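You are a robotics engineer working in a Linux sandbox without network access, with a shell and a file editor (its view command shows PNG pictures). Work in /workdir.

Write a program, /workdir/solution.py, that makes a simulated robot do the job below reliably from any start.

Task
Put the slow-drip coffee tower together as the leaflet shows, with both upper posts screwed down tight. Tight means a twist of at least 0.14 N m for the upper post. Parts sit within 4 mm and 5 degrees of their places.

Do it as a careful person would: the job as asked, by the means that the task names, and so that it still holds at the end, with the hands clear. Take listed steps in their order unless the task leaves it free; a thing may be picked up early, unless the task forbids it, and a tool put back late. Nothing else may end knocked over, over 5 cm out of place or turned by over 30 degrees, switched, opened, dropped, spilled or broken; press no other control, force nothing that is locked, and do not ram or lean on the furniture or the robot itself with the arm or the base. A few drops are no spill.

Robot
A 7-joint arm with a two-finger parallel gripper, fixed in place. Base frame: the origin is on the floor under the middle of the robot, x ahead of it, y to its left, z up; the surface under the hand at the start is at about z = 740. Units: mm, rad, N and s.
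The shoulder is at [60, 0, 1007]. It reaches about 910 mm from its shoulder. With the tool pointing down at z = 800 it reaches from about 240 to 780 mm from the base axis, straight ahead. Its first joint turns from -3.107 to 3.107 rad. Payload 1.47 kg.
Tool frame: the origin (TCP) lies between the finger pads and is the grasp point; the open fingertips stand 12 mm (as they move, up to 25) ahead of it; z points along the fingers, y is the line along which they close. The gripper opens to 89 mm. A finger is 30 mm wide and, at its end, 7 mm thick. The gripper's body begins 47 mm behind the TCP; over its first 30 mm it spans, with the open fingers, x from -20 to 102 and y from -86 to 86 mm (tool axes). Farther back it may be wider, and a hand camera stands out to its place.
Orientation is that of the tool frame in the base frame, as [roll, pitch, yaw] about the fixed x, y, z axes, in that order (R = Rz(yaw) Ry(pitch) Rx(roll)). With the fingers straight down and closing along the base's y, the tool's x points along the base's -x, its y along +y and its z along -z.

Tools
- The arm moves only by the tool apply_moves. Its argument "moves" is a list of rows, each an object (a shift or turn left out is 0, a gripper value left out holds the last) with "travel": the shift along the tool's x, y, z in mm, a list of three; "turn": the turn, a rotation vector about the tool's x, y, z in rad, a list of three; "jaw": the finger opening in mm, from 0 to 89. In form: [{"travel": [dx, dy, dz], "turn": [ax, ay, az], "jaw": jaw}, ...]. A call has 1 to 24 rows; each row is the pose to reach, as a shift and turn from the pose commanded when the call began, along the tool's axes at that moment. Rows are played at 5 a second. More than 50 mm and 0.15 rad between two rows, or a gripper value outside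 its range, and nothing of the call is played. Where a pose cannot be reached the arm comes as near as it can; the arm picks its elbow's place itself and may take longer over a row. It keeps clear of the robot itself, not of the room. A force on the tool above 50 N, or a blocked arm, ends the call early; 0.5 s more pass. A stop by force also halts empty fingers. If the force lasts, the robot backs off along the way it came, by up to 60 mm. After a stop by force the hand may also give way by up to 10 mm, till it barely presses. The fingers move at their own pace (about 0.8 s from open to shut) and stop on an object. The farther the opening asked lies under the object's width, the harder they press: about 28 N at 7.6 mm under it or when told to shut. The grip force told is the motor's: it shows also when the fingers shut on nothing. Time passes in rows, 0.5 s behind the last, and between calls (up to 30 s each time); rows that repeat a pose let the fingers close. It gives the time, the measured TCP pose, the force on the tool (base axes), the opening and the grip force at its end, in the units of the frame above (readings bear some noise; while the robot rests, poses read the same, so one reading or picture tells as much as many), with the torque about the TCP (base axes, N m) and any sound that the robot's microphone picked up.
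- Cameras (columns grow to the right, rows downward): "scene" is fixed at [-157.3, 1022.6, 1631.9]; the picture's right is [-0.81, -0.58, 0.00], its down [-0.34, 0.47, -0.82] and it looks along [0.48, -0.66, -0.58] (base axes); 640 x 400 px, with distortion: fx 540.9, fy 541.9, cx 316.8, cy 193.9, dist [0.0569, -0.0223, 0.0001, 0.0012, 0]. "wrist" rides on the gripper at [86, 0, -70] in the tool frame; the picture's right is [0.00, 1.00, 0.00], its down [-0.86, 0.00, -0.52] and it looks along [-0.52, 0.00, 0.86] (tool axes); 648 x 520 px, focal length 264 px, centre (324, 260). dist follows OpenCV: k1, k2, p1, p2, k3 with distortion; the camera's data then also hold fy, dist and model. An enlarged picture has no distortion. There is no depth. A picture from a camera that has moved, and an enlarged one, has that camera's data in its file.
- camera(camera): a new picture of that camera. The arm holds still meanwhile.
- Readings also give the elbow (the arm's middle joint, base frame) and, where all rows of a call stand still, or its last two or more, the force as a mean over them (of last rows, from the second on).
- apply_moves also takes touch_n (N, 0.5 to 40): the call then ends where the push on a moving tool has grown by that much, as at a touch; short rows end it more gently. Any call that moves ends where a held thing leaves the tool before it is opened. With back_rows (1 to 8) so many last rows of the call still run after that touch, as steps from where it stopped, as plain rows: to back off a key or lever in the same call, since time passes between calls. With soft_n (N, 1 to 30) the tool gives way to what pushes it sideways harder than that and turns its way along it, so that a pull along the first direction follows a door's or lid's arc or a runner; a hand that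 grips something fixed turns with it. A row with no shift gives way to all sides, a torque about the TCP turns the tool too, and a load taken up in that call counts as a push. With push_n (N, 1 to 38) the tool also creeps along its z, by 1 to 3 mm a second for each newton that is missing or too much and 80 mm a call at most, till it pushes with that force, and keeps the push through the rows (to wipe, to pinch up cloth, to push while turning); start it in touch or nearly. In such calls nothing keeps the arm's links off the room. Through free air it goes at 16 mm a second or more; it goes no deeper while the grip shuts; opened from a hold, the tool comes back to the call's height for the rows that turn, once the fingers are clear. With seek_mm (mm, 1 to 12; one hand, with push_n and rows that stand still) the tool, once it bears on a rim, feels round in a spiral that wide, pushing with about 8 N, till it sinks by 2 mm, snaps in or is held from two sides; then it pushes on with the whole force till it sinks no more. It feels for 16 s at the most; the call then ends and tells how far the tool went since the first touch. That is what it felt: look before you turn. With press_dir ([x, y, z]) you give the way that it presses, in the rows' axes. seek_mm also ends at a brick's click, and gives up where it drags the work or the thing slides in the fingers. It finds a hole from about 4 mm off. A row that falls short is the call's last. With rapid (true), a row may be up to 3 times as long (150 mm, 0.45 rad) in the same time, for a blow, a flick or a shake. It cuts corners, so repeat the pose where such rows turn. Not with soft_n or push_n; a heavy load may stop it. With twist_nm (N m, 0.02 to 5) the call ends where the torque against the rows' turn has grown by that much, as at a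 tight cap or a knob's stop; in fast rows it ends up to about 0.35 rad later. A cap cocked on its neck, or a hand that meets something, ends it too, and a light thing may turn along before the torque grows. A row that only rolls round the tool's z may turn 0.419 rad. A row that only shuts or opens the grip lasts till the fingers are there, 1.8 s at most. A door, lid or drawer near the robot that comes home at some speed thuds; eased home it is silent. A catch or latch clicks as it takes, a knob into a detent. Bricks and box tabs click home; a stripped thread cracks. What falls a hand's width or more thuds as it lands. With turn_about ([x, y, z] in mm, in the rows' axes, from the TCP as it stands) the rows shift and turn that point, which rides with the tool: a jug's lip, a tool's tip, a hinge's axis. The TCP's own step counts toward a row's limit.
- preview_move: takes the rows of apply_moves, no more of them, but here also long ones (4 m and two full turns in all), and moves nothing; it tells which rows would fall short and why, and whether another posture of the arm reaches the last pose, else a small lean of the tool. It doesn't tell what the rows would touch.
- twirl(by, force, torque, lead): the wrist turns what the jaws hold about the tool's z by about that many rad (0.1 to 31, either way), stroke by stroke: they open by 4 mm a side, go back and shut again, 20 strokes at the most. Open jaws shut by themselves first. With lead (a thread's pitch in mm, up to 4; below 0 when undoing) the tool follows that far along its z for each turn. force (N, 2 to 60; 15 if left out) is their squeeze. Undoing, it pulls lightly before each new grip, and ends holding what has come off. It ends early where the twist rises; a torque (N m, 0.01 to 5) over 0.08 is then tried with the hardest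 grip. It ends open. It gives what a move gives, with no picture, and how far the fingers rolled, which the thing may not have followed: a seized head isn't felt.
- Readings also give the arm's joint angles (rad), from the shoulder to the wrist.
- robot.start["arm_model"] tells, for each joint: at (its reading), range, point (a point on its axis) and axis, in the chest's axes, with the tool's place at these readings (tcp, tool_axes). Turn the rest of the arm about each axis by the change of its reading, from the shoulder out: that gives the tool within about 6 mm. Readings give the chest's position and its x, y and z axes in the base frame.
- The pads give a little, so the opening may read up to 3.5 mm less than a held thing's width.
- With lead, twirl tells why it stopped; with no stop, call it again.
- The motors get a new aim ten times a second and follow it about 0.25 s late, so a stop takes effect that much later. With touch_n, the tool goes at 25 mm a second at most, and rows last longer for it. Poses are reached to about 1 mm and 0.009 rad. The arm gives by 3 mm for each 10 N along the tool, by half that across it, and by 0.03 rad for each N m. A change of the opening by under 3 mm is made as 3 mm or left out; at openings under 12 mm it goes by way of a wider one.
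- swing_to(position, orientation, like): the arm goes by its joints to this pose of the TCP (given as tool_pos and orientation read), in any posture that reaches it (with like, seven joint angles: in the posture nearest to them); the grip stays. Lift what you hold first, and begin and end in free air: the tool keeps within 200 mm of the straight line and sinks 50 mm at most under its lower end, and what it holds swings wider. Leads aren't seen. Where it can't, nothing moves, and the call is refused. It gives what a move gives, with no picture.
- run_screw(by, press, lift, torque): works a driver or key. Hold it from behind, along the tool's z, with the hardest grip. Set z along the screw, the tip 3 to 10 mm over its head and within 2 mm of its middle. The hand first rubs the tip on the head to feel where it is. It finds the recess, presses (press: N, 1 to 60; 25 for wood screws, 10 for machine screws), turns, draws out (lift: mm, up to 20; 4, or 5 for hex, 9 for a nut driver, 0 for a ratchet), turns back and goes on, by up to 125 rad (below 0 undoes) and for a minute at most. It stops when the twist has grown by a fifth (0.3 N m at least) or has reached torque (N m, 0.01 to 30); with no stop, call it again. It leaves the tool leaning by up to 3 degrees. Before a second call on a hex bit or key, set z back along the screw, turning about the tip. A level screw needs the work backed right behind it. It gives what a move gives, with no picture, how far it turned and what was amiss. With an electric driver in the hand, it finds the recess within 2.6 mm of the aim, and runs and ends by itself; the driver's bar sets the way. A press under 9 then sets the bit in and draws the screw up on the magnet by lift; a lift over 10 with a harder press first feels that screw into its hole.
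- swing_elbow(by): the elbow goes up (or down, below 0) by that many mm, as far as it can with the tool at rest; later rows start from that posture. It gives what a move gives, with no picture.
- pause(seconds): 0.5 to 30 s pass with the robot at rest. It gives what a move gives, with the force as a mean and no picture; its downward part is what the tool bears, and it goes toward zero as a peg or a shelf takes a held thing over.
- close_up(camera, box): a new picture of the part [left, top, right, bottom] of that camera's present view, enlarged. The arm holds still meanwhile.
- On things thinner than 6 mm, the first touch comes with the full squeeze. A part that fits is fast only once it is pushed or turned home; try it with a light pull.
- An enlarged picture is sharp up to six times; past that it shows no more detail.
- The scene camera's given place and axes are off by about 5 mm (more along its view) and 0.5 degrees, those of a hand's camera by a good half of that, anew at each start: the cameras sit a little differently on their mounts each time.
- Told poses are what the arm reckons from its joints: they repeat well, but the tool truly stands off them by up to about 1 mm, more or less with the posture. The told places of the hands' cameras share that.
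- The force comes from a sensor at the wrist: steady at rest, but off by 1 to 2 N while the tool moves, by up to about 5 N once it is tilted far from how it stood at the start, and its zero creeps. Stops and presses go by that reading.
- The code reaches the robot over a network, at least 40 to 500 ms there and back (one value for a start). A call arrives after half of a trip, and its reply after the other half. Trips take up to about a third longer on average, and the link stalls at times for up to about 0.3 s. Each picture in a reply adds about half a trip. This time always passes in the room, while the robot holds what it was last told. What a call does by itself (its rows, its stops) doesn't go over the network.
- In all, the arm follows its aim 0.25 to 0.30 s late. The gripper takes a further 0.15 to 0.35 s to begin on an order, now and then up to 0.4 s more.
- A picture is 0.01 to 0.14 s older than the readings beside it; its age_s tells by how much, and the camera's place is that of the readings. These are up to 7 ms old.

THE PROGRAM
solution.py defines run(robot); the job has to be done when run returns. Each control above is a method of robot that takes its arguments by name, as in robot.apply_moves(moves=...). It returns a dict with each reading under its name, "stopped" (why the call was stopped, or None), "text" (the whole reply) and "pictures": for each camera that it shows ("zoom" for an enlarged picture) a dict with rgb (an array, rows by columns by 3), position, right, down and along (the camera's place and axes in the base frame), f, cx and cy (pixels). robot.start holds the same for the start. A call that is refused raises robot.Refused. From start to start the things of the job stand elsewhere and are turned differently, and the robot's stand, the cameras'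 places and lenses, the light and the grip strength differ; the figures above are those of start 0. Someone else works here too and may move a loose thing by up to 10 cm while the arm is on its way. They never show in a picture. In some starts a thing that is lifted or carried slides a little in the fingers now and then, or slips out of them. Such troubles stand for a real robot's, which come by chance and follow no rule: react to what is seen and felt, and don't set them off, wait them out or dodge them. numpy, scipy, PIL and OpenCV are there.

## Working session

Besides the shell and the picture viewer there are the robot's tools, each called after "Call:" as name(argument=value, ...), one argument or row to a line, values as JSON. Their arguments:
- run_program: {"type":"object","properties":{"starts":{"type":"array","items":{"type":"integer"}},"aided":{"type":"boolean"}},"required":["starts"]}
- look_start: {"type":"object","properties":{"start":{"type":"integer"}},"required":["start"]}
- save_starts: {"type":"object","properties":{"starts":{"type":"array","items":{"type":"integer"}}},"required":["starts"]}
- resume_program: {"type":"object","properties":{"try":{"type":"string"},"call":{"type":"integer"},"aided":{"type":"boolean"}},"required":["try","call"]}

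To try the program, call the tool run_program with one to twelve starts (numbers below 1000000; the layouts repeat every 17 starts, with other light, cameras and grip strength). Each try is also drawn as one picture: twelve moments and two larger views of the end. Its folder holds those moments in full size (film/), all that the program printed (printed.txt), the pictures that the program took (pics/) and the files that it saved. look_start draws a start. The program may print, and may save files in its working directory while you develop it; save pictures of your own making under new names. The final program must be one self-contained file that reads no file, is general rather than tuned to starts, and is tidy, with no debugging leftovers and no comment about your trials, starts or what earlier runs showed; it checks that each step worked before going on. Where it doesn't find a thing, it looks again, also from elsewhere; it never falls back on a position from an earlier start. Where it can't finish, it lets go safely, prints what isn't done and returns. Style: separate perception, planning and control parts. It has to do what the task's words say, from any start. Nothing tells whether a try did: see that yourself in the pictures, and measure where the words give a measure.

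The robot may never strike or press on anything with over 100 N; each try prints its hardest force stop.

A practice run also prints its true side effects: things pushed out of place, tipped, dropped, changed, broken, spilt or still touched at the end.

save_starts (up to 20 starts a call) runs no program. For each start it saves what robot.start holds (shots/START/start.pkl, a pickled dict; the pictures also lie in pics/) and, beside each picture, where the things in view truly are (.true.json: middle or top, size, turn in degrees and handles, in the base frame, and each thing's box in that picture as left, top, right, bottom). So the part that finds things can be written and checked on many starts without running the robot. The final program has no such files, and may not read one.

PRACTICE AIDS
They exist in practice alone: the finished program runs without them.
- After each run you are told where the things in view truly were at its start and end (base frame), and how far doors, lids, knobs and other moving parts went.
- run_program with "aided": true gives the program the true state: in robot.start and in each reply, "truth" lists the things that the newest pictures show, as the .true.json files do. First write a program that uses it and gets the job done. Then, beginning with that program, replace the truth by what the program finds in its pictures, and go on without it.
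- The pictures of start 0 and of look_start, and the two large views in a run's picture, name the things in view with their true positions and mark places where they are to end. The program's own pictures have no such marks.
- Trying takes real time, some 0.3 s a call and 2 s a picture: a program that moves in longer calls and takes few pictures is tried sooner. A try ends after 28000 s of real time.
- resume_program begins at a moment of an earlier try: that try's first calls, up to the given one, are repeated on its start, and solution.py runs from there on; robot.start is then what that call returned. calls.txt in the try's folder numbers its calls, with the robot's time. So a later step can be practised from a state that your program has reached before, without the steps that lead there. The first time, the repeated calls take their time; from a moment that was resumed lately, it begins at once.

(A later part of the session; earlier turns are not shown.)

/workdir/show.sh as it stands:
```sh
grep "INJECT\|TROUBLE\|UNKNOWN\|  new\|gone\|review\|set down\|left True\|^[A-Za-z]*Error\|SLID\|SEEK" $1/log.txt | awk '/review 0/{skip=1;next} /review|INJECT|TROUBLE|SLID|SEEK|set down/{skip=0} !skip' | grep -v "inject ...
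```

Call:
run_program(
  starts=[236,237,238,239,240,241,242,243,244,245,246,247],
)

```text
start 236: the program ran to its end; ended at 1652 s after 799 calls; force stops 0; side effects: none; picture: runs/027_start236/film.png
truly, at the start (base frame, mm): tower base middle [395.0, 423.0, 793.0], turned 74.0 degrees; drip server middle [116.0, 506.0, 772.0], turned 14.0 degrees; server funnel middle [-28.0, 551.0, 749.0], turned -65.0 degrees; grounds cylinder middle [184.0, 682.0, 775.0], turned -157.0 degrees; drip spreader middle [43.0, 630.0, 763.0], turned 99.0 degrees; drip valve middle [171.0, 466.0, 767.0], turned -2.0 degrees; water globe middle [274.0, 571.0, 790.0], turned -42.0 degrees; globe lid middle [164.0, 577.0, 764.0], turned -42.0 degrees; post finial middle [97.0, 715.0, 752.0], turned 101.0 degrees; tower shelf middle [261.0, 683.0, 762.0], turned -43.0 degrees; drip server middle [409.0, 189.0, 769.0], turned 130.0 degrees; server funnel middle [560.0, 125.0, 759.0], turned 128.0 degrees; grounds cylinder middle [627.0, 203.0, 786.0], turned -45.0 degrees; drip spreader middle [766.0, 106.0, 753.0], turned -24.0 degrees; drip valve middle [515.0, 309.0, 757.0], turned -168.0 degrees; water globe middle [567.0, 263.0, 790.0], turned -45.0 degrees
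truly, at the end (base frame, mm): tower base middle [395.0, 423.0, 793.0], turned 74.0 degrees; drip server middle [408.0, 466.0, 774.0], turned -45.0 degrees; server funnel middle [407.0, 466.0, 799.0], turned -83.0 degrees; grounds cylinder middle [384.0, 381.0, 851.0], turned 84.0 degrees; drip spreader middle [385.0, 381.0, 886.0], turned 68.0 degrees; drip valve middle [409.0, 467.0, 927.0], turned -7.0 degrees; water globe middle [409.0, 467.0, 966.0], turned -57.0 degrees; globe lid middle [386.0, 381.0, 1007.0], turned -72.0 degrees; post finial middle [425.0, 527.0, 938.0], turned 16.0 degrees; tower shelf middle [396.0, 423.0, 829.0], turned -106.0 degrees; drip server middle [384.0, 380.0, 774.0], turned -125.0 degrees; server funnel middle [383.0, 379.0, 799.0], turned 156.0 degrees; grounds cylinder middle [409.0, 467.0, 851.0], turned -3.0 degrees; drip spreader middle [408.0, 467.0, 886.0], turned 3.0 degrees; drip valve middle [384.0, 381.0, 927.0], turned -114.0 degrees; water globe middle [385.0, 381.0, 966.0], turned -30.0 degrees
The tower is complete.
0 troubles

start 237: the program ran to its end; ended at 1771 s after 761 calls; force stops 0; side effects: none; picture: runs/027_start237/film.png
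truly, at the start (base frame, mm): tower base middle [418.0, 403.0, 793.0], turned -138.0 degrees; drip server middle [223.0, 425.0, 772.0], turned 96.0 degrees; server funnel middle [122.0, 472.0, 759.0], turned -125.0 degrees; grounds cylinder middle [238.0, 592.0, 786.0], turned -45.0 degrees; drip spreader middle [31.0, 587.0, 758.0], turned -15.0 degrees; drip valve middle [236.0, 512.0, 767.0], turned -140.0 degrees; water globe middle [298.0, 532.0, 790.0], turned -45.0 degrees; globe lid middle [189.0, 542.0, 764.0], turned -45.0 degrees; post finial middle [174.0, 606.0, 762.0], turned 149.0 degrees; tower shelf middle [290.0, 644.0, 762.0], turned -45.0 degrees; drip server middle [462.0, 110.0, 769.0], turned -180.0 degrees; server funnel middle [637.0, 60.0, 759.0], turned -70.0 degrees; grounds cylinder middle [602.0, 137.0, 784.0], turned 127.0 degrees; drip spreader middle [752.0, 59.0, 760.0], turned 89.0 degrees; drip valve middle [454.0, 217.0, 757.0], turned -179.0 degrees; water globe middle [608.0, 233.0, 790.0], turned -45.0 degrees
truly, at the end (base frame, mm): tower base middle [418.0, 403.0, 793.0], turned -139.0 degrees; drip server middle [385.0, 374.0, 774.0], turned 66.0 degrees; server funnel middle [385.0, 374.0, 799.0], turned -170.0 degrees; grounds cylinder middle [385.0, 373.0, 851.0], turned -90.0 degrees; drip spreader middle [385.0, 374.0, 886.0], turned 80.0 degrees; drip valve middle [453.0, 434.0, 927.0], turned -159.0 degrees; water globe middle [386.0, 375.0, 966.0], turned -61.0 degrees; globe lid middle [386.0, 376.0, 1007.0], turned -73.0 degrees; post finial middle [337.0, 332.0, 938.0], turned 114.0 degrees; tower shelf middle [418.0, 403.0, 829.0], turned -139.0 degrees; drip server middle [451.0, 433.0, 774.0], turned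 -147.0 degrees; server funnel middle [451.0, 433.0, 799.0], turned -10.0 degrees; grounds cylinder middle [452.0, 433.0, 851.0], turned -166.0 degrees; drip spreader middle [452.0, 434.0, 886.0], turned -149.0 degrees; drip valve middle [385.0, 374.0, 927.0], turned -157.0 degrees; water globe middle [453.0, 434.0, 966.0], turned -31.0 degrees
The tower is complete.
0 troubles

start 238: the program ran to its end; ended at 1516 s after 673 calls; force stops 0; side effects: none; picture: runs/027_start238/film.png
truly, at the start (base frame, mm): tower base middle [522.0, 74.0, 793.0], turned -152.0 degrees; drip server middle [369.0, 248.0, 772.0], turned 34.0 degrees; server funnel middle [365.0, 435.0, 759.0], turned -154.0 degrees; grounds cylinder middle [537.0, 350.0, 786.0], turned -90.0 degrees; drip spreader middle [518.0, 515.0, 753.0], turned -4.0 degrees; drip valve middle [444.0, 293.0, 767.0], turned 88.0 degrees; water globe middle [537.0, 265.0, 790.0], turned -90.0 degrees; globe lid middle [467.0, 350.0, 764.0], turned -90.0 degrees; post finial middle [416.0, 524.0, 752.0], turned 2.0 degrees; tower shelf middle [610.0, 350.0, 762.0], turned -90.0 degrees; drip server middle [370.0, -129.0, 772.0], turned 178.0 degrees; server funnel middle [396.0, -221.0, 759.0], turned 73.0 degrees; grounds cylinder middle [497.0, -412.0, 774.0], turned -32.0 degrees; drip spreader middle [414.0, -403.0, 753.0], turned -67.0 degrees; drip valve middle [428.0, -83.0, 757.0], turned -33.0 degrees; water globe middle [499.0, -94.0, 766.0], turned 63.0 degrees
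truly, at the end (base frame, mm): tower base middle [522.0, 74.0, 793.0], turned -152.0 degrees; drip server middle [562.0, 94.0, 774.0], turned -11.0 degrees; server funnel middle [561.0, 94.0, 799.0], turned 161.0 degrees; grounds cylinder middle [483.0, 52.0, 851.0], turned -122.0 degrees; drip spreader middle [564.0, 94.0, 886.0], turned -9.0 degrees; drip valve middle [562.0, 95.0, 927.0], turned 70.0 degrees; water globe middle [562.0, 95.0, 966.0], turned -108.0 degrees; globe lid middle [484.0, 53.0, 1007.0], turned -135.0 degrees; post finial middle [618.0, 125.0, 938.0], turned 82.0 degrees; tower shelf middle [522.0, 73.0, 829.0], turned -152.0 degrees; drip server middle [483.0, 53.0, 774.0], turned -151.0 degrees; server funnel middle [483.0, 53.0, 799.0], turned 104.0 degrees; grounds cylinder middle [563.0, 94.0, 851.0], turned 8.0 degrees; drip spreader middle [484.0, 52.0, 886.0], turned -27.0 degrees; drip valve middle [483.0, 53.0, 927.0], turned -13.0 degrees; water globe middle [484.0, 53.0, 966.0], turned -54.0 degrees
The tower is complete.
0 troubles

start 239: the program ran to its end; ended at 1804 s after 876 calls; force stops 0; side effects: none; picture: runs/027_start239/film.png
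truly, at the start (base frame, mm): tower base middle [411.0, 455.0, 793.0], turned 42.0 degrees; drip server middle [52.0, 479.0, 762.0], turned -136.0 degrees; server funnel middle [-83.0, 655.0, 749.0], turned 11.0 degrees; grounds cylinder middle [168.0, 663.0, 786.0], turned -45.0 degrees; drip spreader middle [34.0, 590.0, 763.0], turned -3.0 degrees; drip valve middle [144.0, 554.0, 767.0], turned -89.0 degrees; water globe middle [228.0, 602.0, 790.0], turned -45.0 degrees; globe lid middle [-49.0, 576.0, 754.0], turned 124.0 degrees; post finial middle [12.0, 725.0, 749.0], turned -2.0 degrees; tower shelf middle [219.0, 714.0, 762.0], turned -45.0 degrees; drip server middle [433.0, 199.0, 772.0], turned -45.0 degrees; server funnel middle [493.0, 139.0, 759.0], turned -45.0 degrees; grounds cylinder middle [626.0, 39.0, 774.0], turned -77.0 degrees; drip spreader middle [577.0, 93.0, 763.0], turned -128.0 degrees; drip valve middle [402.0, 251.0, 757.0], turned -153.0 degrees; water globe middle [532.0, 298.0, 790.0], turned -45.0 degrees
truly, at the end (base frame, mm): tower base middle [411.0, 456.0, 793.0], turned 42.0 degrees; drip server middle [445.0, 486.0, 774.0], turned -158.0 degrees; server funnel middle [445.0, 486.0, 799.0], turned -92.0 degrees; grounds cylinder middle [378.0, 426.0, 851.0], turned -80.0 degrees; drip spreader middle [379.0, 427.0, 886.0], turned -40.0 degrees; drip valve middle [444.0, 485.0, 927.0], turned -97.0 degrees; water globe middle [444.0, 485.0, 966.0], turned -75.0 degrees; globe lid middle [444.0, 485.0, 1007.0], turned 94.0 degrees; post finial middle [492.0, 527.0, 938.0], turned -6.0 degrees; tower shelf middle [411.0, 456.0, 922.0], turned -138.0 degrees; drip server middle [378.0, 426.0, 774.0], turned -77.0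 degrees; server funnel middle [377.0, 426.0, 799.0], turned -18.0 degrees; grounds cylinder middle [444.0, 485.0, 851.0], turned 7.0 degrees; drip spreader middle [444.0, 485.0, 886.0], turned -85.0 degrees; drip valve middle [378.0, 426.0, 927.0], turned -124.0 degrees; water globe middle [379.0, 427.0, 966.0], turned -15.0 degrees
The tower is complete.
3 troubles

start 240: the program ran to its end; ended at 1505 s after 660 calls; force stops 0; side effects: none; picture: runs/027_start240/film.png
truly, at the start (base frame, mm): tower base middle [607.0, 177.0, 793.0], turned -27.0 degrees; drip server middle [490.0, 377.0, 772.0], turned -76.0 degrees; server funnel middle [475.0, 461.0, 759.0], turned -157.0 degrees; grounds cylinder middle [637.0, 450.0, 786.0], turned -90.0 degrees; drip spreader middle [594.0, 634.0, 753.0], turned -81.0 degrees; drip valve middle [567.0, 413.0, 767.0], turned -75.0 degrees; water globe middle [637.0, 365.0, 790.0], turned -90.0 degrees; globe lid middle [443.0, 574.0, 755.0], turned 1.0 degrees; post finial middle [554.0, 490.0, 762.0], turned 22.0 degrees; tower shelf middle [710.0, 450.0, 762.0], turned -90.0 degrees; drip server middle [497.0, -65.0, 772.0], turned -90.0 degrees; server funnel middle [497.0, -150.0, 759.0], turned -90.0 degrees; grounds cylinder middle [637.0, -150.0, 786.0], turned -90.0 degrees; drip spreader middle [497.0, -235.0, 763.0], turned -90.0 degrees; drip valve middle [624.0, -87.0, 767.0], turned -81.0 degrees; water globe middle [623.0, 28.0, 774.0], turned 174.0 degrees
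truly, at the end (base frame, mm): tower base middle [607.0, 177.0, 793.0], turned -27.0 degrees; drip server middle [567.0, 198.0, 774.0], turned -142.0 degrees; server funnel middle [567.0, 198.0, 799.0], turned -179.0 degrees; grounds cylinder middle [647.0, 157.0, 851.0], turned -129.0 degrees; drip spreader middle [569.0, 198.0, 886.0], turned -108.0 degrees; drip valve middle [568.0, 199.0, 927.0], turned -120.0 degrees; water globe middle [569.0, 199.0, 966.0], turned -100.0 degrees; globe lid middle [568.0, 199.0, 1007.0], turned -19.0 degrees; post finial middle [511.0, 226.0, 938.0], turned 0.0 degrees; tower shelf middle [607.0, 178.0, 829.0], turned 153.0 degrees; drip server middle [647.0, 157.0, 774.0], turned -30.0 degrees; server funnel middle [647.0, 157.0, 799.0], turned -67.0 degrees; grounds cylinder middle [568.0, 198.0, 851.0], turned -63.0 degrees; drip spreader middle [647.0, 157.0, 886.0], turned -48.0 degrees; drip valve middle [649.0, 157.0, 927.0], turned -53.0 degrees; water globe middle [650.0, 157.0, 966.0], turned -170.0 degrees
The tower is complete.
0 troubles

start 241: the program ran to its end; ended at 1475 s after 721 calls; force stops 0; side effects: none; picture: runs/027_start241/film.png
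truly, at the start (base frame, mm): tower base middle [520.0, 134.0, 793.0], turned 11.0 degrees; drip server middle [341.0, 309.0, 768.0], turned -98.0 degrees; server funnel middle [457.0, 378.0, 759.0], turned 109.0 degrees; grounds cylinder middle [537.0, 400.0, 786.0], turned -90.0 degrees; drip spreader middle [490.0, 507.0, 763.0], turned -165.0 degrees; drip valve middle [312.0, 382.0, 757.0], turned 88.0 degrees; water globe middle [537.0, 315.0, 790.0], turned -90.0 degrees; globe lid middle [335.0, 540.0, 754.0], turned -136.0 degrees; post finial middle [503.0, 574.0, 752.0], turned 102.0 degrees; tower shelf middle [610.0, 400.0, 762.0], turned -90.0 degrees; drip server middle [374.0, -60.0, 770.0], turned 154.0 degrees; server funnel middle [414.0, -373.0, 749.0], turned 156.0 degrees; grounds cylinder middle [403.0, -204.0, 784.0], turned 38.0 degrees; drip spreader middle [450.0, -285.0, 763.0], turned 41.0 degrees; drip valve middle [558.0, -12.0, 757.0], turned -70.0 degrees; water globe middle [537.0, -115.0, 790.0], turned -90.0 degrees
truly, at the end (base frame, mm): tower base middle [520.0, 134.0, 793.0], turned 11.0 degrees; drip server middle [565.0, 142.0, 774.0], turned -53.0 degrees; server funnel middle [476.0, 123.0, 799.0], turned 134.0 degrees; grounds cylinder middle [477.0, 125.0, 851.0], turned -120.0 degrees; drip spreader middle [479.0, 125.0, 886.0], turned 165.0 degrees; drip valve middle [565.0, 142.0, 927.0], turned 77.0 degrees; water globe middle [478.0, 125.0, 966.0], turned -102.0 degrees; globe lid middle [566.0, 143.0, 1007.0], turned -158.0 degrees; post finial middle [414.0, 114.0, 938.0], turned -156.0 degrees; tower shelf middle [521.0, 134.0, 829.0], turned -169.0 degrees; drip server middle [476.0, 124.0, 774.0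], turned -98.0 degrees; server funnel middle [565.0, 142.0, 799.0], turned 76.0 degrees; grounds cylinder middle [566.0, 142.0, 851.0], turned 53.0 degrees; drip spreader middle [566.0, 142.0, 886.0], turned 87.0 degrees; drip valve middle [477.0, 125.0, 927.0], turned -74.0 degrees; water globe middle [565.0, 142.0, 966.0], turned -52.0 degrees
The tower is complete.
0 troubles

start 242: the program ran to its end; ended at 1406 s after 673 calls; force stops 0; side effects: none; picture: runs/027_start242/film.png
truly, at the start (base frame, mm): tower base middle [487.0, 326.0, 793.0], turned -132.0 degrees; drip server middle [136.0, 384.0, 762.0], turned -177.0 degrees; server funnel middle [64.0, 463.0, 749.0], turned 163.0 degrees; grounds cylinder middle [244.0, 585.0, 786.0], turned -47.0 degrees; drip spreader middle [59.0, 651.0, 753.0], turned -135.0 degrees; drip valve middle [6.0, 506.0, 757.0], turned 62.0 degrees; water globe middle [302.0, 524.0, 790.0], turned -47.0 degrees; globe lid middle [197.0, 516.0, 764.0], turned 135.0 degrees; post finial middle [96.0, 550.0, 762.0], turned 25.0 degrees; tower shelf middle [297.0, 635.0, 762.0], turned -47.0 degrees; drip server middle [470.0, 149.0, 772.0], turned 165.0 degrees; server funnel middle [595.0, 37.0, 759.0], turned -139.0 degrees; grounds cylinder middle [662.0, 168.0, 786.0], turned -45.0 degrees; drip spreader middle [762.0, 68.0, 759.0], turned 152.0 degrees; drip valve middle [587.0, 161.0, 767.0], turned 57.0 degrees; water globe middle [602.0, 228.0, 790.0], turned -45.0 degrees
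truly, at the end (base frame, mm): tower base middle [483.0, 321.0, 793.0], turned -132.0 degrees; drip server middle [514.0, 355.0, 774.0], turned 153.0 degrees; server funnel middle [513.0, 354.0, 799.0], turned 139.0 degrees; grounds cylinder middle [514.0, 355.0, 851.0], turned -121.0 degrees; drip spreader middle [515.0, 356.0, 886.0], turned -135.0 degrees; drip valve middle [514.0, 355.0, 927.0], turned 19.0 degrees; water globe middle [514.0, 355.0, 966.0], turned -67.0 degrees; globe lid middle [514.0, 355.0, 1007.0], turned 100.0 degrees; post finial middle [555.0, 402.0, 938.0], turned -28.0 degrees; tower shelf middle [483.0, 322.0, 922.0], turned -132.0 degrees; drip server middle [453.0, 288.0, 774.0], turned 180.0 degrees; server funnel middle [452.0, 287.0, 799.0], turned -103.0 degrees; grounds cylinder middle [454.0, 288.0, 851.0], turned -16.0 degrees; drip spreader middle [455.0, 288.0, 886.0], turned -178.0 degrees; drip valve middle [454.0, 289.0, 927.0], turned 30.0 degrees; water globe middle [454.0, 289.0, 966.0], turned -33.0 degrees
The tower is complete.
1 troubles

start 243: the program ran to its end; ended at 1617 s after 770 calls; force stops 0; side effects: none; picture: runs/027_start243/film.png
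truly, at the start (base frame, mm): tower base middle [377.0, 433.0, 793.0], turned 38.0 degrees; drip server middle [13.0, 501.0, 762.0], turned -142.0 degrees; server funnel middle [92.0, 449.0, 749.0], turned 77.0 degrees; grounds cylinder middle [170.0, 671.0, 786.0], turned -42.0 degrees; drip spreader middle [0.0, 690.0, 760.0], turned 159.0 degrees; drip valve middle [147.0, 609.0, 767.0], turned -4.0 degrees; water globe middle [233.0, 614.0, 790.0], turned -42.0 degrees; globe lid middle [-43.0, 578.0, 754.0], turned -153.0 degrees; post finial middle [104.0, 664.0, 762.0], turned 140.0 degrees; tower shelf middle [218.0, 725.0, 762.0], turned -42.0 degrees; drip server middle [433.0, 200.0, 772.0], turned -45.0 degrees; server funnel middle [493.0, 139.0, 759.0], turned -45.0 degrees; grounds cylinder middle [752.0, 171.0, 774.0], turned 136.0 degrees; drip spreader middle [573.0, 55.0, 763.0], turned -30.0 degrees; drip valve middle [426.0, 279.0, 757.0], turned 5.0 degrees; water globe middle [456.0, 338.0, 766.0], turned 49.0 degrees
truly, at the end (base frame, mm): tower base middle [377.0, 433.0, 793.0], turned 38.0 degrees; drip server middle [413.0, 461.0, 774.0], turned -142.0 degrees; server funnel middle [342.0, 405.0, 799.0], turned 58.0 degrees; grounds cylinder middle [342.0, 406.0, 851.0], turned -77.0 degrees; drip spreader middle [414.0, 462.0, 886.0], turned 86.0 degrees; drip valve middle [413.0, 463.0, 927.0], turned -48.0 degrees; water globe middle [413.0, 462.0, 966.0], turned -70.0 degrees; globe lid middle [413.0, 462.0, 1007.0], turned -166.0 degrees; post finial middle [292.0, 366.0, 938.0], turned 109.0 degrees; tower shelf middle [377.0, 434.0, 922.0], turned -142.0 degrees; drip server middle [342.0, 406.0, 774.0], turned 15.0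 degrees; server funnel middle [413.0, 461.0, 799.0], turned -4.0 degrees; grounds cylinder middle [413.0, 462.0, 851.0], turned -155.0 degrees; drip spreader middle [343.0, 407.0, 886.0], turned 23.0 degrees; drip valve middle [342.0, 407.0, 927.0], turned 37.0 degrees; water globe middle [343.0, 408.0, 966.0], turned -51.0 degrees
The tower is complete.
0 troubles

start 244: the program ran to its end; ended at 1510 s after 683 calls; force stops 0; side effects: none; picture: runs/027_start244/film.png
truly, at the start (base frame, mm): tower base middle [455.0, 458.0, 793.0], turned 43.0 degrees; drip server middle [199.0, 503.0, 772.0], turned -45.0 degrees; server funnel middle [139.0, 564.0, 759.0], turned -45.0 degrees; grounds cylinder middle [238.0, 663.0, 786.0], turned -45.0 degrees; drip spreader middle [120.0, 647.0, 763.0], turned -146.0 degrees; drip valve middle [130.0, 465.0, 757.0], turned -96.0 degrees; water globe middle [396.0, 520.0, 766.0], turned -171.0 degrees; globe lid middle [189.0, 613.0, 764.0], turned -45.0 degrees; post finial middle [25.0, 664.0, 752.0], turned -65.0 degrees; tower shelf middle [290.0, 714.0, 762.0], turned -45.0 degrees; drip server middle [503.0, 199.0, 772.0], turned -45.0 degrees; server funnel middle [643.0, 92.0, 759.0], turned 16.0 degrees; grounds cylinder middle [663.0, 238.0, 786.0], turned -45.0 degrees; drip spreader middle [735.0, 65.0, 753.0], turned 33.0 degrees; drip valve middle [469.0, 265.0, 757.0], turned -22.0 degrees; water globe middle [602.0, 298.0, 790.0], turned -45.0 degrees
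truly, at the end (base frame, mm): tower base middle [453.0, 456.0, 793.0], turned 42.0 degrees; drip server middle [421.0, 426.0, 774.0], turned -90.0 degrees; server funnel middle [421.0, 425.0, 799.0], turned -65.0 degrees; grounds cylinder middle [420.0, 427.0, 851.0], turned -65.0 degrees; drip spreader middle [420.0, 427.0, 886.0], turned 175.0 degrees; drip valve middle [486.0, 487.0, 927.0], turned -96.0 degrees; water globe middle [420.0, 428.0, 966.0], turned 21.0 degrees; globe lid middle [420.0, 428.0, 1007.0], turned -77.0 degrees; post finial middle [374.0, 383.0, 938.0], turned 31.0 degrees; tower shelf middle [453.0, 456.0, 829.0], turned -138.0 degrees; drip server middle [487.0, 487.0, 774.0], turned -14.0 degrees; server funnel middle [487.0, 487.0, 799.0], turned 56.0 degrees; grounds cylinder middle [487.0, 488.0, 851.0], turned 21.0 degrees; drip spreader middle [487.0, 488.0, 886.0], turned -52.0 degrees; drip valve middle [420.0, 427.0, 927.0], turned -7.0 degrees; water globe middle [486.0, 487.0, 966.0], turned -31.0 degrees
The tower is complete.
1 troubles

start 245: the program ran to its end; ended at 1997 s after 924 calls; force stops 0; side effects: none; picture: runs/027_start245/film.png
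truly, at the start (base frame, mm): tower base middle [452.0, 143.0, 793.0], turned -28.0 degrees; drip server middle [291.0, 319.0, 768.0], turned -133.0 degrees; server funnel middle [400.0, 393.0, 759.0], turned 55.0 degrees; grounds cylinder middle [487.0, 400.0, 786.0], turned -90.0 degrees; drip spreader middle [412.0, 539.0, 760.0], turned 161.0 degrees; drip valve middle [417.0, 315.0, 769.0], turned -90.0 degrees; water globe middle [487.0, 315.0, 790.0], turned -90.0 degrees; globe lid middle [278.0, 453.0, 754.0], turned -112.0 degrees; post finial middle [357.0, 573.0, 752.0], turned -79.0 degrees; tower shelf middle [560.0, 400.0, 762.0], turned -90.0 degrees; drip server middle [316.0, -58.0, 769.0], turned -37.0 degrees; server funnel middle [347.0, -200.0, 759.0], turned -90.0 degrees; grounds cylinder middle [421.0, -170.0, 771.0], turned 76.0 degrees; drip spreader middle [351.0, -329.0, 763.0], turned 91.0 degrees; drip valve middle [391.0, -123.0, 762.0], turned 60.0 degrees; water globe middle [400.0, -78.0, 784.0], turned 100.0 degrees
truly, at the end (base frame, mm): tower base middle [453.0, 143.0, 793.0], turned -28.0 degrees; drip server middle [414.0, 163.0, 774.0], turned -126.0 degrees; server funnel middle [493.0, 121.0, 799.0], turned 22.0 degrees; grounds cylinder middle [493.0, 122.0, 851.0], turned -141.0 degrees; drip spreader middle [493.0, 123.0, 886.0], turned 109.0 degrees; drip valve middle [495.0, 122.0, 927.0], turned -105.0 degrees; water globe middle [495.0, 122.0, 966.0], turned -97.0 degrees; globe lid middle [496.0, 123.0, 1007.0], turned -88.0 degrees; post finial middle [358.0, 194.0, 938.0], turned 10.0 degrees; tower shelf middle [453.0, 143.0, 829.0], turned 152.0 degrees; drip server middle [493.0, 121.0, 774.0],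 turned 110.0 degrees; server funnel middle [415.0, 163.0, 799.0], turned -159.0 degrees; grounds cylinder middle [414.0, 165.0, 851.0], turned 7.0 degrees; drip spreader middle [414.0, 164.0, 886.0], turned 163.0 degrees; drip valve middle [414.0, 163.0, 927.0], turned -174.0 degrees; water globe middle [414.0, 163.0, 966.0], turned 136.0 degrees
The tower is complete.
2 troubles

start 246: the program ran to its end; ended at 1454 s after 697 calls; force stops 0; side effects: none; picture: runs/027_start246/film.png
truly, at the start (base frame, mm): tower base middle [460.0, 407.0, 793.0], turned -105.0 degrees; drip server middle [179.0, 496.0, 772.0], turned 138.0 degrees; server funnel middle [27.0, 521.0, 750.0], turned 3.0 degrees; grounds cylinder middle [203.0, 627.0, 786.0], turned -45.0 degrees; drip spreader middle [39.0, 614.0, 763.0], turned 45.0 degrees; drip valve middle [94.0, 450.0, 757.0], turned 65.0 degrees; water globe middle [263.0, 567.0, 790.0], turned -45.0 degrees; globe lid middle [153.0, 578.0, 764.0], turned -45.0 degrees; post finial middle [46.0, 706.0, 752.0], turned 83.0 degrees; tower shelf middle [254.0, 679.0, 762.0], turned -45.0 degrees; drip server middle [468.0, 164.0, 772.0], turned -45.0 degrees; server funnel middle [528.0, 104.0, 759.0], turned -45.0 degrees; grounds cylinder middle [719.0, 53.0, 774.0], turned 94.0 degrees; drip spreader middle [607.0, 52.0, 763.0], turned 111.0 degrees; drip valve middle [518.0, 214.0, 769.0], turned -45.0 degrees; water globe middle [567.0, 263.0, 790.0], turned -45.0 degrees
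truly, at the end (base frame, mm): tower base middle [461.0, 407.0, 793.0], turned -105.0 degrees; drip server middle [472.0, 450.0, 774.0], turned 152.0 degrees; server funnel middle [473.0, 451.0, 799.0], turned 4.0 degrees; grounds cylinder middle [451.0, 365.0, 851.0], turned -71.0 degrees; drip spreader middle [473.0, 451.0, 886.0], turned 9.0 degrees; drip valve middle [472.0, 449.0, 927.0], turned 23.0 degrees; water globe middle [473.0, 449.0, 966.0], turned -66.0 degrees; globe lid middle [472.0, 450.0, 1007.0], turned -70.0 degrees; post finial middle [488.0, 512.0, 938.0], turned 73.0 degrees; tower shelf middle [461.0, 406.0, 922.0], turned -105.0 degrees; drip server middle [449.0, 363.0, 774.0], turned 15.0 degrees; server funnel middle [450.0, 363.0, 799.0], turned -11.0 degrees; grounds cylinder middle [474.0, 451.0, 851.0], turned 135.0 degrees; drip spreader middle [452.0, 364.0, 886.0], turned 151.0 degrees; drip valve middle [449.0, 362.0, 927.0], turned -31.0 degrees; water globe middle [449.0, 363.0, 966.0], turned -30.0 degrees
The tower is complete.
0 troubles

start 247: the program ran to its end; ended at 1653 s after 699 calls; force stops 0; side effects: none; picture: runs/027_start247/film.png
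truly, at the start (base frame, mm): tower base middle [304.0, 388.0, 793.0], turned -127.0 degrees; drip server middle [93.0, 468.0, 772.0], turned -45.0 degrees; server funnel middle [-71.0, 519.0, 749.0], turned 124.0 degrees; grounds cylinder middle [132.0, 627.0, 786.0], turned -45.0 degrees; drip spreader middle [51.0, 774.0, 753.0], turned 144.0 degrees; drip valve middle [41.0, 419.0, 757.0], turned 144.0 degrees; water globe middle [192.0, 567.0, 790.0], turned -45.0 degrees; globe lid middle [-91.0, 608.0, 759.0], turned -95.0 degrees; post finial middle [-9.0, 620.0, 762.0], turned -46.0 degrees; tower shelf middle [184.0, 679.0, 762.0], turned -45.0 degrees; drip server middle [347.0, 142.0, 769.0], turned 86.0 degrees; server funnel middle [457.0, 104.0, 759.0], turned -45.0 degrees; grounds cylinder middle [634.0, 35.0, 774.0], turned 140.0 degrees; drip spreader middle [518.0, 44.0, 763.0], turned -45.0 degrees; drip valve middle [445.0, 187.0, 767.0], turned -36.0 degrees; water globe middle [446.0, 311.0, 767.0], turned 52.0 degrees
truly, at the end (base frame, mm): tower base middle [305.0, 388.0, 793.0], turned -127.0 degrees; drip server middle [278.0, 352.0, 774.0], turned -81.0 degrees; server funnel middle [332.0, 424.0, 799.0], turned 108.0 degrees; grounds cylinder middle [279.0, 354.0, 851.0], turned -81.0 degrees; drip spreader middle [333.0, 426.0, 886.0], turned 122.0 degrees; drip valve middle [331.0, 425.0, 927.0], turned 155.0 degrees; water globe middle [331.0, 425.0, 966.0], turned -64.0 degrees; globe lid middle [331.0, 425.0, 1007.0], turned -172.0 degrees; post finial middle [369.0, 475.0, 938.0], turned -83.0 degrees; tower shelf middle [305.0, 389.0, 829.0], turned -126.0 degrees; drip server middle [332.0, 425.0, 774.0], turned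 -95.0 degrees; server funnel middle [278.0, 353.0, 799.0], turned -1.0 degrees; grounds cylinder middle [333.0, 426.0, 851.0], turned -152.0 degrees; drip spreader middle [279.0, 354.0, 886.0], turned 3.0 degrees; drip valve middle [277.0, 352.0, 927.0], turned -13.0 degrees; water globe middle [277.0, 353.0, 966.0], turned -10.0 degrees
The tower is complete.
0 troubles
```

```bash
cd /workdir; for s in 239 242 244 245; do echo == $s; bash show.sh runs/027_start$s | grep -v "UNKNOWN\|gone" | tail -14; done; grep -h "SEEK" runs/027_*/log.txt | sed 's/  */ /g' | cut -c1-80; cat t55.py
```

```text
== 239
[260] TROUBLE a server is not where it was [ 52.4 479.2 826.9] 65.6
[284] new server [ 2.5 511.4 761.7] tilt 0.2 score 0.62
[909] SEEK straight 10.0 12.3 -0.8
[1205] TROUBLE a move was stopped (stopped in row 7: the held thing left the tool; the commanded pose is now t
[1226] new valve [245.9 539.6 751.9] tilt 93.7 score 0.45
[1273] TROUBLE there is no clear way for the hand [232.4 431.5 848. ] 32.1
[1495] set down [106.85 601.06 760.14] [-0.99 0.15 0. ]
== 242
[449] SEEK 10.0 to [-4.55 -6.71 3.26] 20.0
[455] TROUBLE a post does not sit right [413.5 238.2 984.4] 31.7
[472] new post [411.8 240.6 886.1] tilt 0.0 score 0.00
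[1107] SLID 127 d [-1.42 0.94 1.45] [ 0. 1.8 -0. ] score 0.79
== 244
[208] TROUBLE a server lies otherwise than it seemed to [503.1 199.4 836.3] 65.7
[230] new server [532.3 190. 772.1] tilt 0.0 score 0.61
[1086] SLID 122 d [-0.98 -0.7 1.89] [-0.1 1.2 0. ] score 0.76
== 245
[506] TROUBLE a move was stopped (stopped in row 6: the held thing left the tool; the commanded pose is now th
[525] new funnel [432.6 225.4 756.6] tilt 22.0 score 0.72
[1341] SLID 143 d [-1.29 -0.22 2.99] [-0. 1.3 -0. ] score 0.77
[1402] set down [ 487.12 -199.59 755.97] [-0. -0. 1.]
[1468] TROUBLE a move was stopped (stopped in row 5: the held thing left the tool; the commanded pose is now t
[1487] review 5 views 159-162 missing ['valve']
[1566] new valve [432. 44.9 752.8] tilt 93.1 score 0.59
[1624] SLID 183 d [-3.01 0.55 2.71] [0. 0.8 0. ] score 0.73
[909 131 c383] SEEK straight 10.0 12.3 -0.8
[449 82 c235] SEEK 10.0 to [-4.55 -6.71 3.26] 20.0
[980 147 c373] SEEK straight 10.0 12.5 -0.4
import glob,re,sys,numpy as np
for f in sorted(glob.glob(f'runs/{sys.argv[1]}_*/log.txt')):
    R={}
    for l in open(f):
        m=re.search(r'TRUE (.*?) \[(.*?)\] (\S+)',l)
        if m and 'base' not in m[1] and 'board' not in m[1]:
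            p=np.array(m[2].split(),float); x=min((0,45,-45,108,-108),key=lambda x:abs(x-p[0]))
            if abs(p[1])<30: R[m[1].split()[-1],x]=(round(float(np.hypot(p[0]-x,p[1])),1),m[3])
    print(f[-11:-8],len(R),' '.join(f'{k[0]} {v[0]}/{v[1]}' for k,v in sorted(R.items(),key=lambda kv:-kv[1][0])[:5]),'max tilt',max([v[1] for v in R.values()]+['0']))
```

```bash
cd /workdir && awk '/STEP shelf/{p++} p>=2' runs/027_start245/log.txt | grep -v "swing\|carried\|inward\|taken" | sed 's/  */ /g; s/^\[[0-9 c]*\]//' | cut -c1-130 | tail -92
```

```text
 SLID 143 d [-1.29 -0.22 2.99] [-0. 1.3 -0. ] score 0.77
 hand 144 d [-0.33 0.14 -0.26] [0. 0.2 0. ] score 0.75
 lower from [-0.27 -0.1 23.43] to [-0.47 -0.2 -1.37] calls 1 24.4
 seated True d [ 1.5 0.34 -0.02] [ 0. -0. 0.] score 0.59
 STEP valve 45.0
 take globe [400.3 -77.7 784.4] tilt 0.0 score 0.66 costs 1.9 0.4 0.4 foot [-0. 0. 83.39] ax [ 0. 0. -1.]
 measure globe [146, 147] d [-0.17 -0.19 0.03] [ 0. -0. -0.] score 0.80
 set down [ 487.12 -199.59 755.97] [-0. -0. 1.]
 hand 148 d [0.14 0.07 0.1 ] [-0. 0.2 0. ] score 0.74
 lower from [ 0.12 0.48 21.96] to [0.82 0.18 0.76] calls 1 39.7
 review 3 views 149-152 base [452.73 143.03 740.34] mount [ 3.55 1.41 -1.26] missing []
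 verify [153, 154, 155, 156] globe [ 487.9 -199.1 790.7] tilt 0.0 score 0.00 -> 0.62
 STEP valve 45.0
 take valve [ 391.6 -122.9 762.6] tilt 89.1 score 0.62 costs 3.8 0.8 2.9 foot [37. 0. 21.4] ax [-1. 0. -0.]
 measure valve [157, 158] d [-0.39 -0.28 -0.89] [-0.5 -0.9 0.1] score 0.71
 NOTE: stopped in row 5: the held thing left the tool; the commanded pose is now the measured one ['heard: thud'] [-1.2, 4.7, -1.5
 TROUBLE a move was stopped (stopped in row 5: the held thing left the tool; the commanded pose is now the measured one) [397.9 57
 review 5 views 159-162 base [452.52 143.48 740.34] mount [ 3.55 1.41 -1.26] missing ['valve']
 review 6 views 163-174 base [452.78 143.02 740.34] mount [ 3.55 1.41 -1.26] missing []
 new valve [432. 44.9 752.8] tilt 93.1 score 0.59
 verify [175, 176, 177, 178] valve [432. 44.9 752.8] tilt 93.1 score 0.59 -> 0.62
 STEP valve 45.0
 take valve [431.6 44.8 752.8] tilt 93.3 score 0.62 costs 3.8 3.8 2.2 foot [-37. 0. 22.9] ax [1. 0. 0.]
 measure valve [179, 180] d [-0.23 -0.19 -0.32] [-0. 0.2 -0.2] score 0.72
 measure shelf [181, 182] d [ 0.26 -0.09 0.11] [ 0. 0. -0.2] score 0.87
 SLID 183 d [-3.01 0.55 2.71] [0. 0.8 0. ] score 0.73
 hand 184 d [0.25 0.16 0.29] [ 0. -0.1 -0. ] score 0.75
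 lower from [-0.24 0.51 22.28] to [ 0.36 0.01 -2.42] calls 1 23.2
 seated True d [-0.18 -1.57 -0.01] [-0. -0. -0.] score 0.64
 STEP finial -108.0
 take finial [ 397.3 -360.9 752.1] tilt 0.0 score 0.70 costs 1.9 2.2 1.8 foot [-0. 0. 28.99] ax [ 0. 0. -1.]
 measure finial [186, 187] d [0.01 0.37 1.15] [-0. 0. -0.] score 0.84
 measure post [188, 189] d [-0.05 -0.32 0.26] [ 0. 0. -0.] score 0.81
 hand 190 d [ 0.44 -0.17 0.43] [-0. -0. -0.] score 0.76
 hand 191 d [-0.21 0.14 -0.2 ] [ 0. -0.2 -0. ] score 0.73
 lower from [-0.49 -0.11 20.28] to [ 0.51 -0.01 0.18] calls 1 18.3
 seated True d [-0.21 -0.29 -0.01] [-0. 0. -0.] score 0.82
 STEP finial 108.0
 take finial [356.9 572.8 752.5] tilt 0.0 score 0.72 costs 2.3 2.4 1.8 foot [-6. 0. 28.99] ax [ 0. 0. -1.]
 measure finial [193, 194] d [-0.01 0.06 0.64] [ 0. 0. -0.] score 0.81
 measure post [195, 196] d [ 0.18 -0.77 -0.42] [-0. -0. -0.] score 0.70
 hand 197 d [0.05 0.08 0.06] [-0. -0.1 -0. ] score 0.77
 hand 198 d [ 0.01 -0.16 0.01] [-0. -0.1 -0. ] score 0.76
 lower from [-0.23 0.19 19.95] to [0.27 0.09 0.25] calls 1 18.3
 seated True d [ 0.08 -0.28 -0.01] [-0. 0. -0.] score 0.82
 STEP globe -45.0
 take globe [487.4 314.6 790.6] tilt 0.0 score 0.67 costs 1.3 0.5 0.5 foot [-0. 0. 49.11] ax [ 0. 0. -1.]
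 measure globe [200, 201] d [-0.38 0.15 -0.27] [ 0. -0. -0.] score 0.84
 measure valve [202, 203] d [ 1.4 0.21 -0.29] [-0. -0. -0.] score 0.63
 hand 204 d [ 0.27 -0.03 0.27] [-0. 0. 0.] score 0.80
 hand 205 d [-0.17 0.22 -0.16] [0. 0.1 0. ] score 0.80
 lower from [ 0.08 -0.42 19.12] to [ 0.48 -0.22 0.12] calls 1 55.7
 seated True d [ 0.71 -0.05 -0.02] [-0. 0. -0.] score 0.78
 STEP globe 45.0
 take globe [ 488.1 -199. 790.4] tilt 0.0 score 0.62 costs 1.3 0.5 0.5 foot [-0. 0. 37.61] ax [ 0. 0. -1.]
 measure globe [207, 208] d [-0.31 -0.36 0.24] [-0. -0. -0.] score 0.81
 measure valve [209, 210] d [ 0.12 -1.34 -0.18] [-0. -0. -0.] score 0.63
 hand 211 d [ 0.12 -0.01 0.14] [ 0. -0.3 -0. ] score 0.77
 hand 212 d [0.09 0.02 0.1 ] [0. 0. 0.] score 0.78
 lower from [ 0.14 0.07 18.91] to [0.54 0.37 0.61] calls 1 54.5
 seated True d [-0.03 0.04 -0.03] [-0. -0. -0.] score 0.79
 STEP lid -45.0
 take lid [278.4 452.5 753.5] tilt 0.0 score 0.71 costs 1.8 0.7 0.8 foot [-0. 0. 41.98] ax [ 0. 0. -1.]
 measure lid [214, 215] d [-0.27 0.21 1.35] [-0. -0. -0.] score 0.81
 measure globe [216, 217] d [0.85 0. 0.36] [-0. 0. 0.] score 0.77
 hand 218 d [ 0.06 -0.28 0.04] [ 0. -0.1 -0. ] score 0.80
 hand 219 d [0.1 0.29 0.1 ] [-0. -0.1 -0. ] score 0.79
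 lower from [ 0.51 0.11 14.48] to [0.81 0.81 0.18] calls 1 14.8
 seated True d [ 0.43 0.37 -0.03] [ 0. -0. 0.] score 0.83
 STEP lid 45.0
 take lid [ 494.6 -346.6 755.4] tilt 6.1 score 0.66 costs 1.8 0.9 0.8 foot [-0. 0. 41.98] ax [ 0. 0. -1.]
 measure lid [221, 222] d [-0.38 -0.14 0.45] [-0.4 -0.3 -0. ] score 0.80
 measure globe [223, 224] d [0.37 0.39 0.29] [0. 0. 0.] score 0.75
 hand 225 d [ 0.61 -0.39 0.51] [ 0. -0.1 -0. ] score 0.81
 hand 226 d [-0.32 0.62 -0.24] [-0. 0.1 0. ] score 0.79
 lower from [ 0.3 -0.4 14.48] to [ 0.9 -0.2 0.48] calls 1 14.8
 seated True d [ 1.09 -0.07 -0.01] [ 0. -0. 0.] score 0.84
 left False lid 45.0 there 0.68 d [ 0.91 0.07 -0.01] [0. 0. 0.] score 0.69
 left False lid -45.0 there 0.68 d [0.3 0.51 0.21] [0. 0. 0.] score 0.69
 left False globe 45.0 there 0.65 d [-0.37 -0.15 -0.37] [ 0. 0. -0.] score 0.66
 left False globe -45.0 there 0.57 d [-0.3 0.11 0.01] [ 0. 0. -0.] score 0.58
 left False finial 108.0 there 0.59 d [-0. -0.26 -0.3 ] [0. 0. 0.] score 0.59
 left False finial -108.0 there 0.71 d [-0.23 0.1 -0.16] [0. 0. 0.] score 0.71
 left False shelf 0 there 0.62 d [-0.1 0.01 -0.38] [0. 0. 0.2] score 0.68
 left False spreader 45.0 there 0.50 d [-0.37 -0.76 -0.27] [ 0. 0. -0.] score 0.59
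 left False spreader -45.0 there 0.59 d [-0.06 0.23 -0.24] [ 0. 0. -0.] score 0.60
 left False cylinder 45.0 there 0.36 d [-0.34 -0.69 0.32] [ 0. 0. -0.] score 0.41
 left False cylinder -45.0 there 0.43 d [ 0.11 -0.4 1.12] [ 0. 0. -0.] score 0.42
 left False shelf 0 there 0.65 d [ 0.12 -0.59 -0.8 ] [ 0. 0. -0.] score 0.84
 review 7 views 228-232 base [453.01 142.93 740.34] mount [ 3.55 1.41 -1.26] missing []
 memory 389
 end
```

```bash
cd /workdir && cat t15.py; grep -h -B6 "SLID" runs/02[67]_*/log.txt | grep "  take \|SLID" | sed 's/  */ /g; s/^\[[0-9 c]*\]//' | awk '/take/{k=$2} /SLID/{print k}' | sort | uniq -c; grep -A6 "take valve" runs/027_start236/log.txt runs/027_start238/log.txt| grep "hand\|measure valve" | sed 's/  */ /g' | cut -c1-130;  python3 t15.py 440 027_start245:143 027_start242:127 027_start245:183
```

```text
from dev import *
# t15.py size run:view run:view ... : crops round the fitted thing
size=int(sys.argv[1]); ims=[]; R={}
for a in sys.argv[2:]:
    d,n,*m=a.split(':'); n=int(n); r=R.setdefault(d,None) or Run(d); R[d]=r
    for kind,nums,t,oth in r.fits:
        if n in nums:
            t=unpack(t); oth=[unpack(o) for o in oth] if kind=='measure' else []
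            v=r.view(n); h=r.shots[n]['hold']
            if h and kind=='measure': v.mask(Thing(BYNAME[h[0]],v.tool@h[1]))
            ims.append(crop(v,t,size,float(m[0]) if m else 1.4,others=oth,dot=14))
            print(a,t.kind.name,round(refine(t,[v],FIXED,oth,(1,)).score,2), v.outline(t,120,oth)[2].sum(),end='; ')
c=max(1,1300//size)
while len(ims)%c and len(ims)>c: ims.append(0*ims[0])
cv2.imwrite('tmp/a.png',np.vstack([np.hstack(ims[i:i+c]) for i in range(0,len(ims),c)]))
      3 cylinder
      1 globe
      2 post
      2 server
      2 shelf
     20 valve
runs/027_start236/log.txt-[1248 199 c568] measure valve [131, 132] d [-0.6 -0.28 -0.32] [ 0. -0. -0.] score 0.67
runs/027_start236/log.txt-[1261 200 c577] hand 135 d [0.18 0.58 0.16] [0. 0.1 0. ] score 0.72
runs/027_start236/log.txt-[1265 200 c580] hand 136 d [-0.17 -0.16 -0.14] [-0. 0.2 -0. ] score 0.73
runs/027_start236/log.txt-[1298 218 c592] measure valve [138, 139] d [0.26 0.23 0.37] [-0. 0. -0.] score 0.62
runs/027_start236/log.txt-[1319 220 c605] hand 143 d [ 0.24 -0.02 0.21] [-0. 0. 0.] score 0.75
runs/027_start238/log.txt-[1088 151 c450] measure valve [112, 113] d [-0.18 0.05 -0.07] [ 0. 0. -0.] score 0.66
runs/027_start238/log.txt-[1104 152 c459] hand 116 d [-0.09 0.4 -0.07] [0. 0.1 0. ] score 0.74
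runs/027_start238/log.txt-[1108 152 c462] hand 117 d [ 0.03 -0.08 0.02] [-0. 0.1 0. ] score 0.74
runs/027_start238/log.txt-[1145 171 c473] measure valve [119, 120] d [-0.15 -0.21 0.05] [-0. -0. -0.] score 0.65
runs/027_start238/log.txt-[1161 172 c484] hand 123 d [0.06 0.28 0.05] [-0. 0.2 0. ] score 0.66
runs/027_start238/log.txt-[1165 172 c487] hand 124 d [-0.34 -0.12 -0.27] [-0. 0.3 0. ] score 0.69
027_start245:143 valve 0.78 117.5; 027_start242:127 valve 0.79 107.0; 027_start245:183 valve 0.74 112.5; 
```

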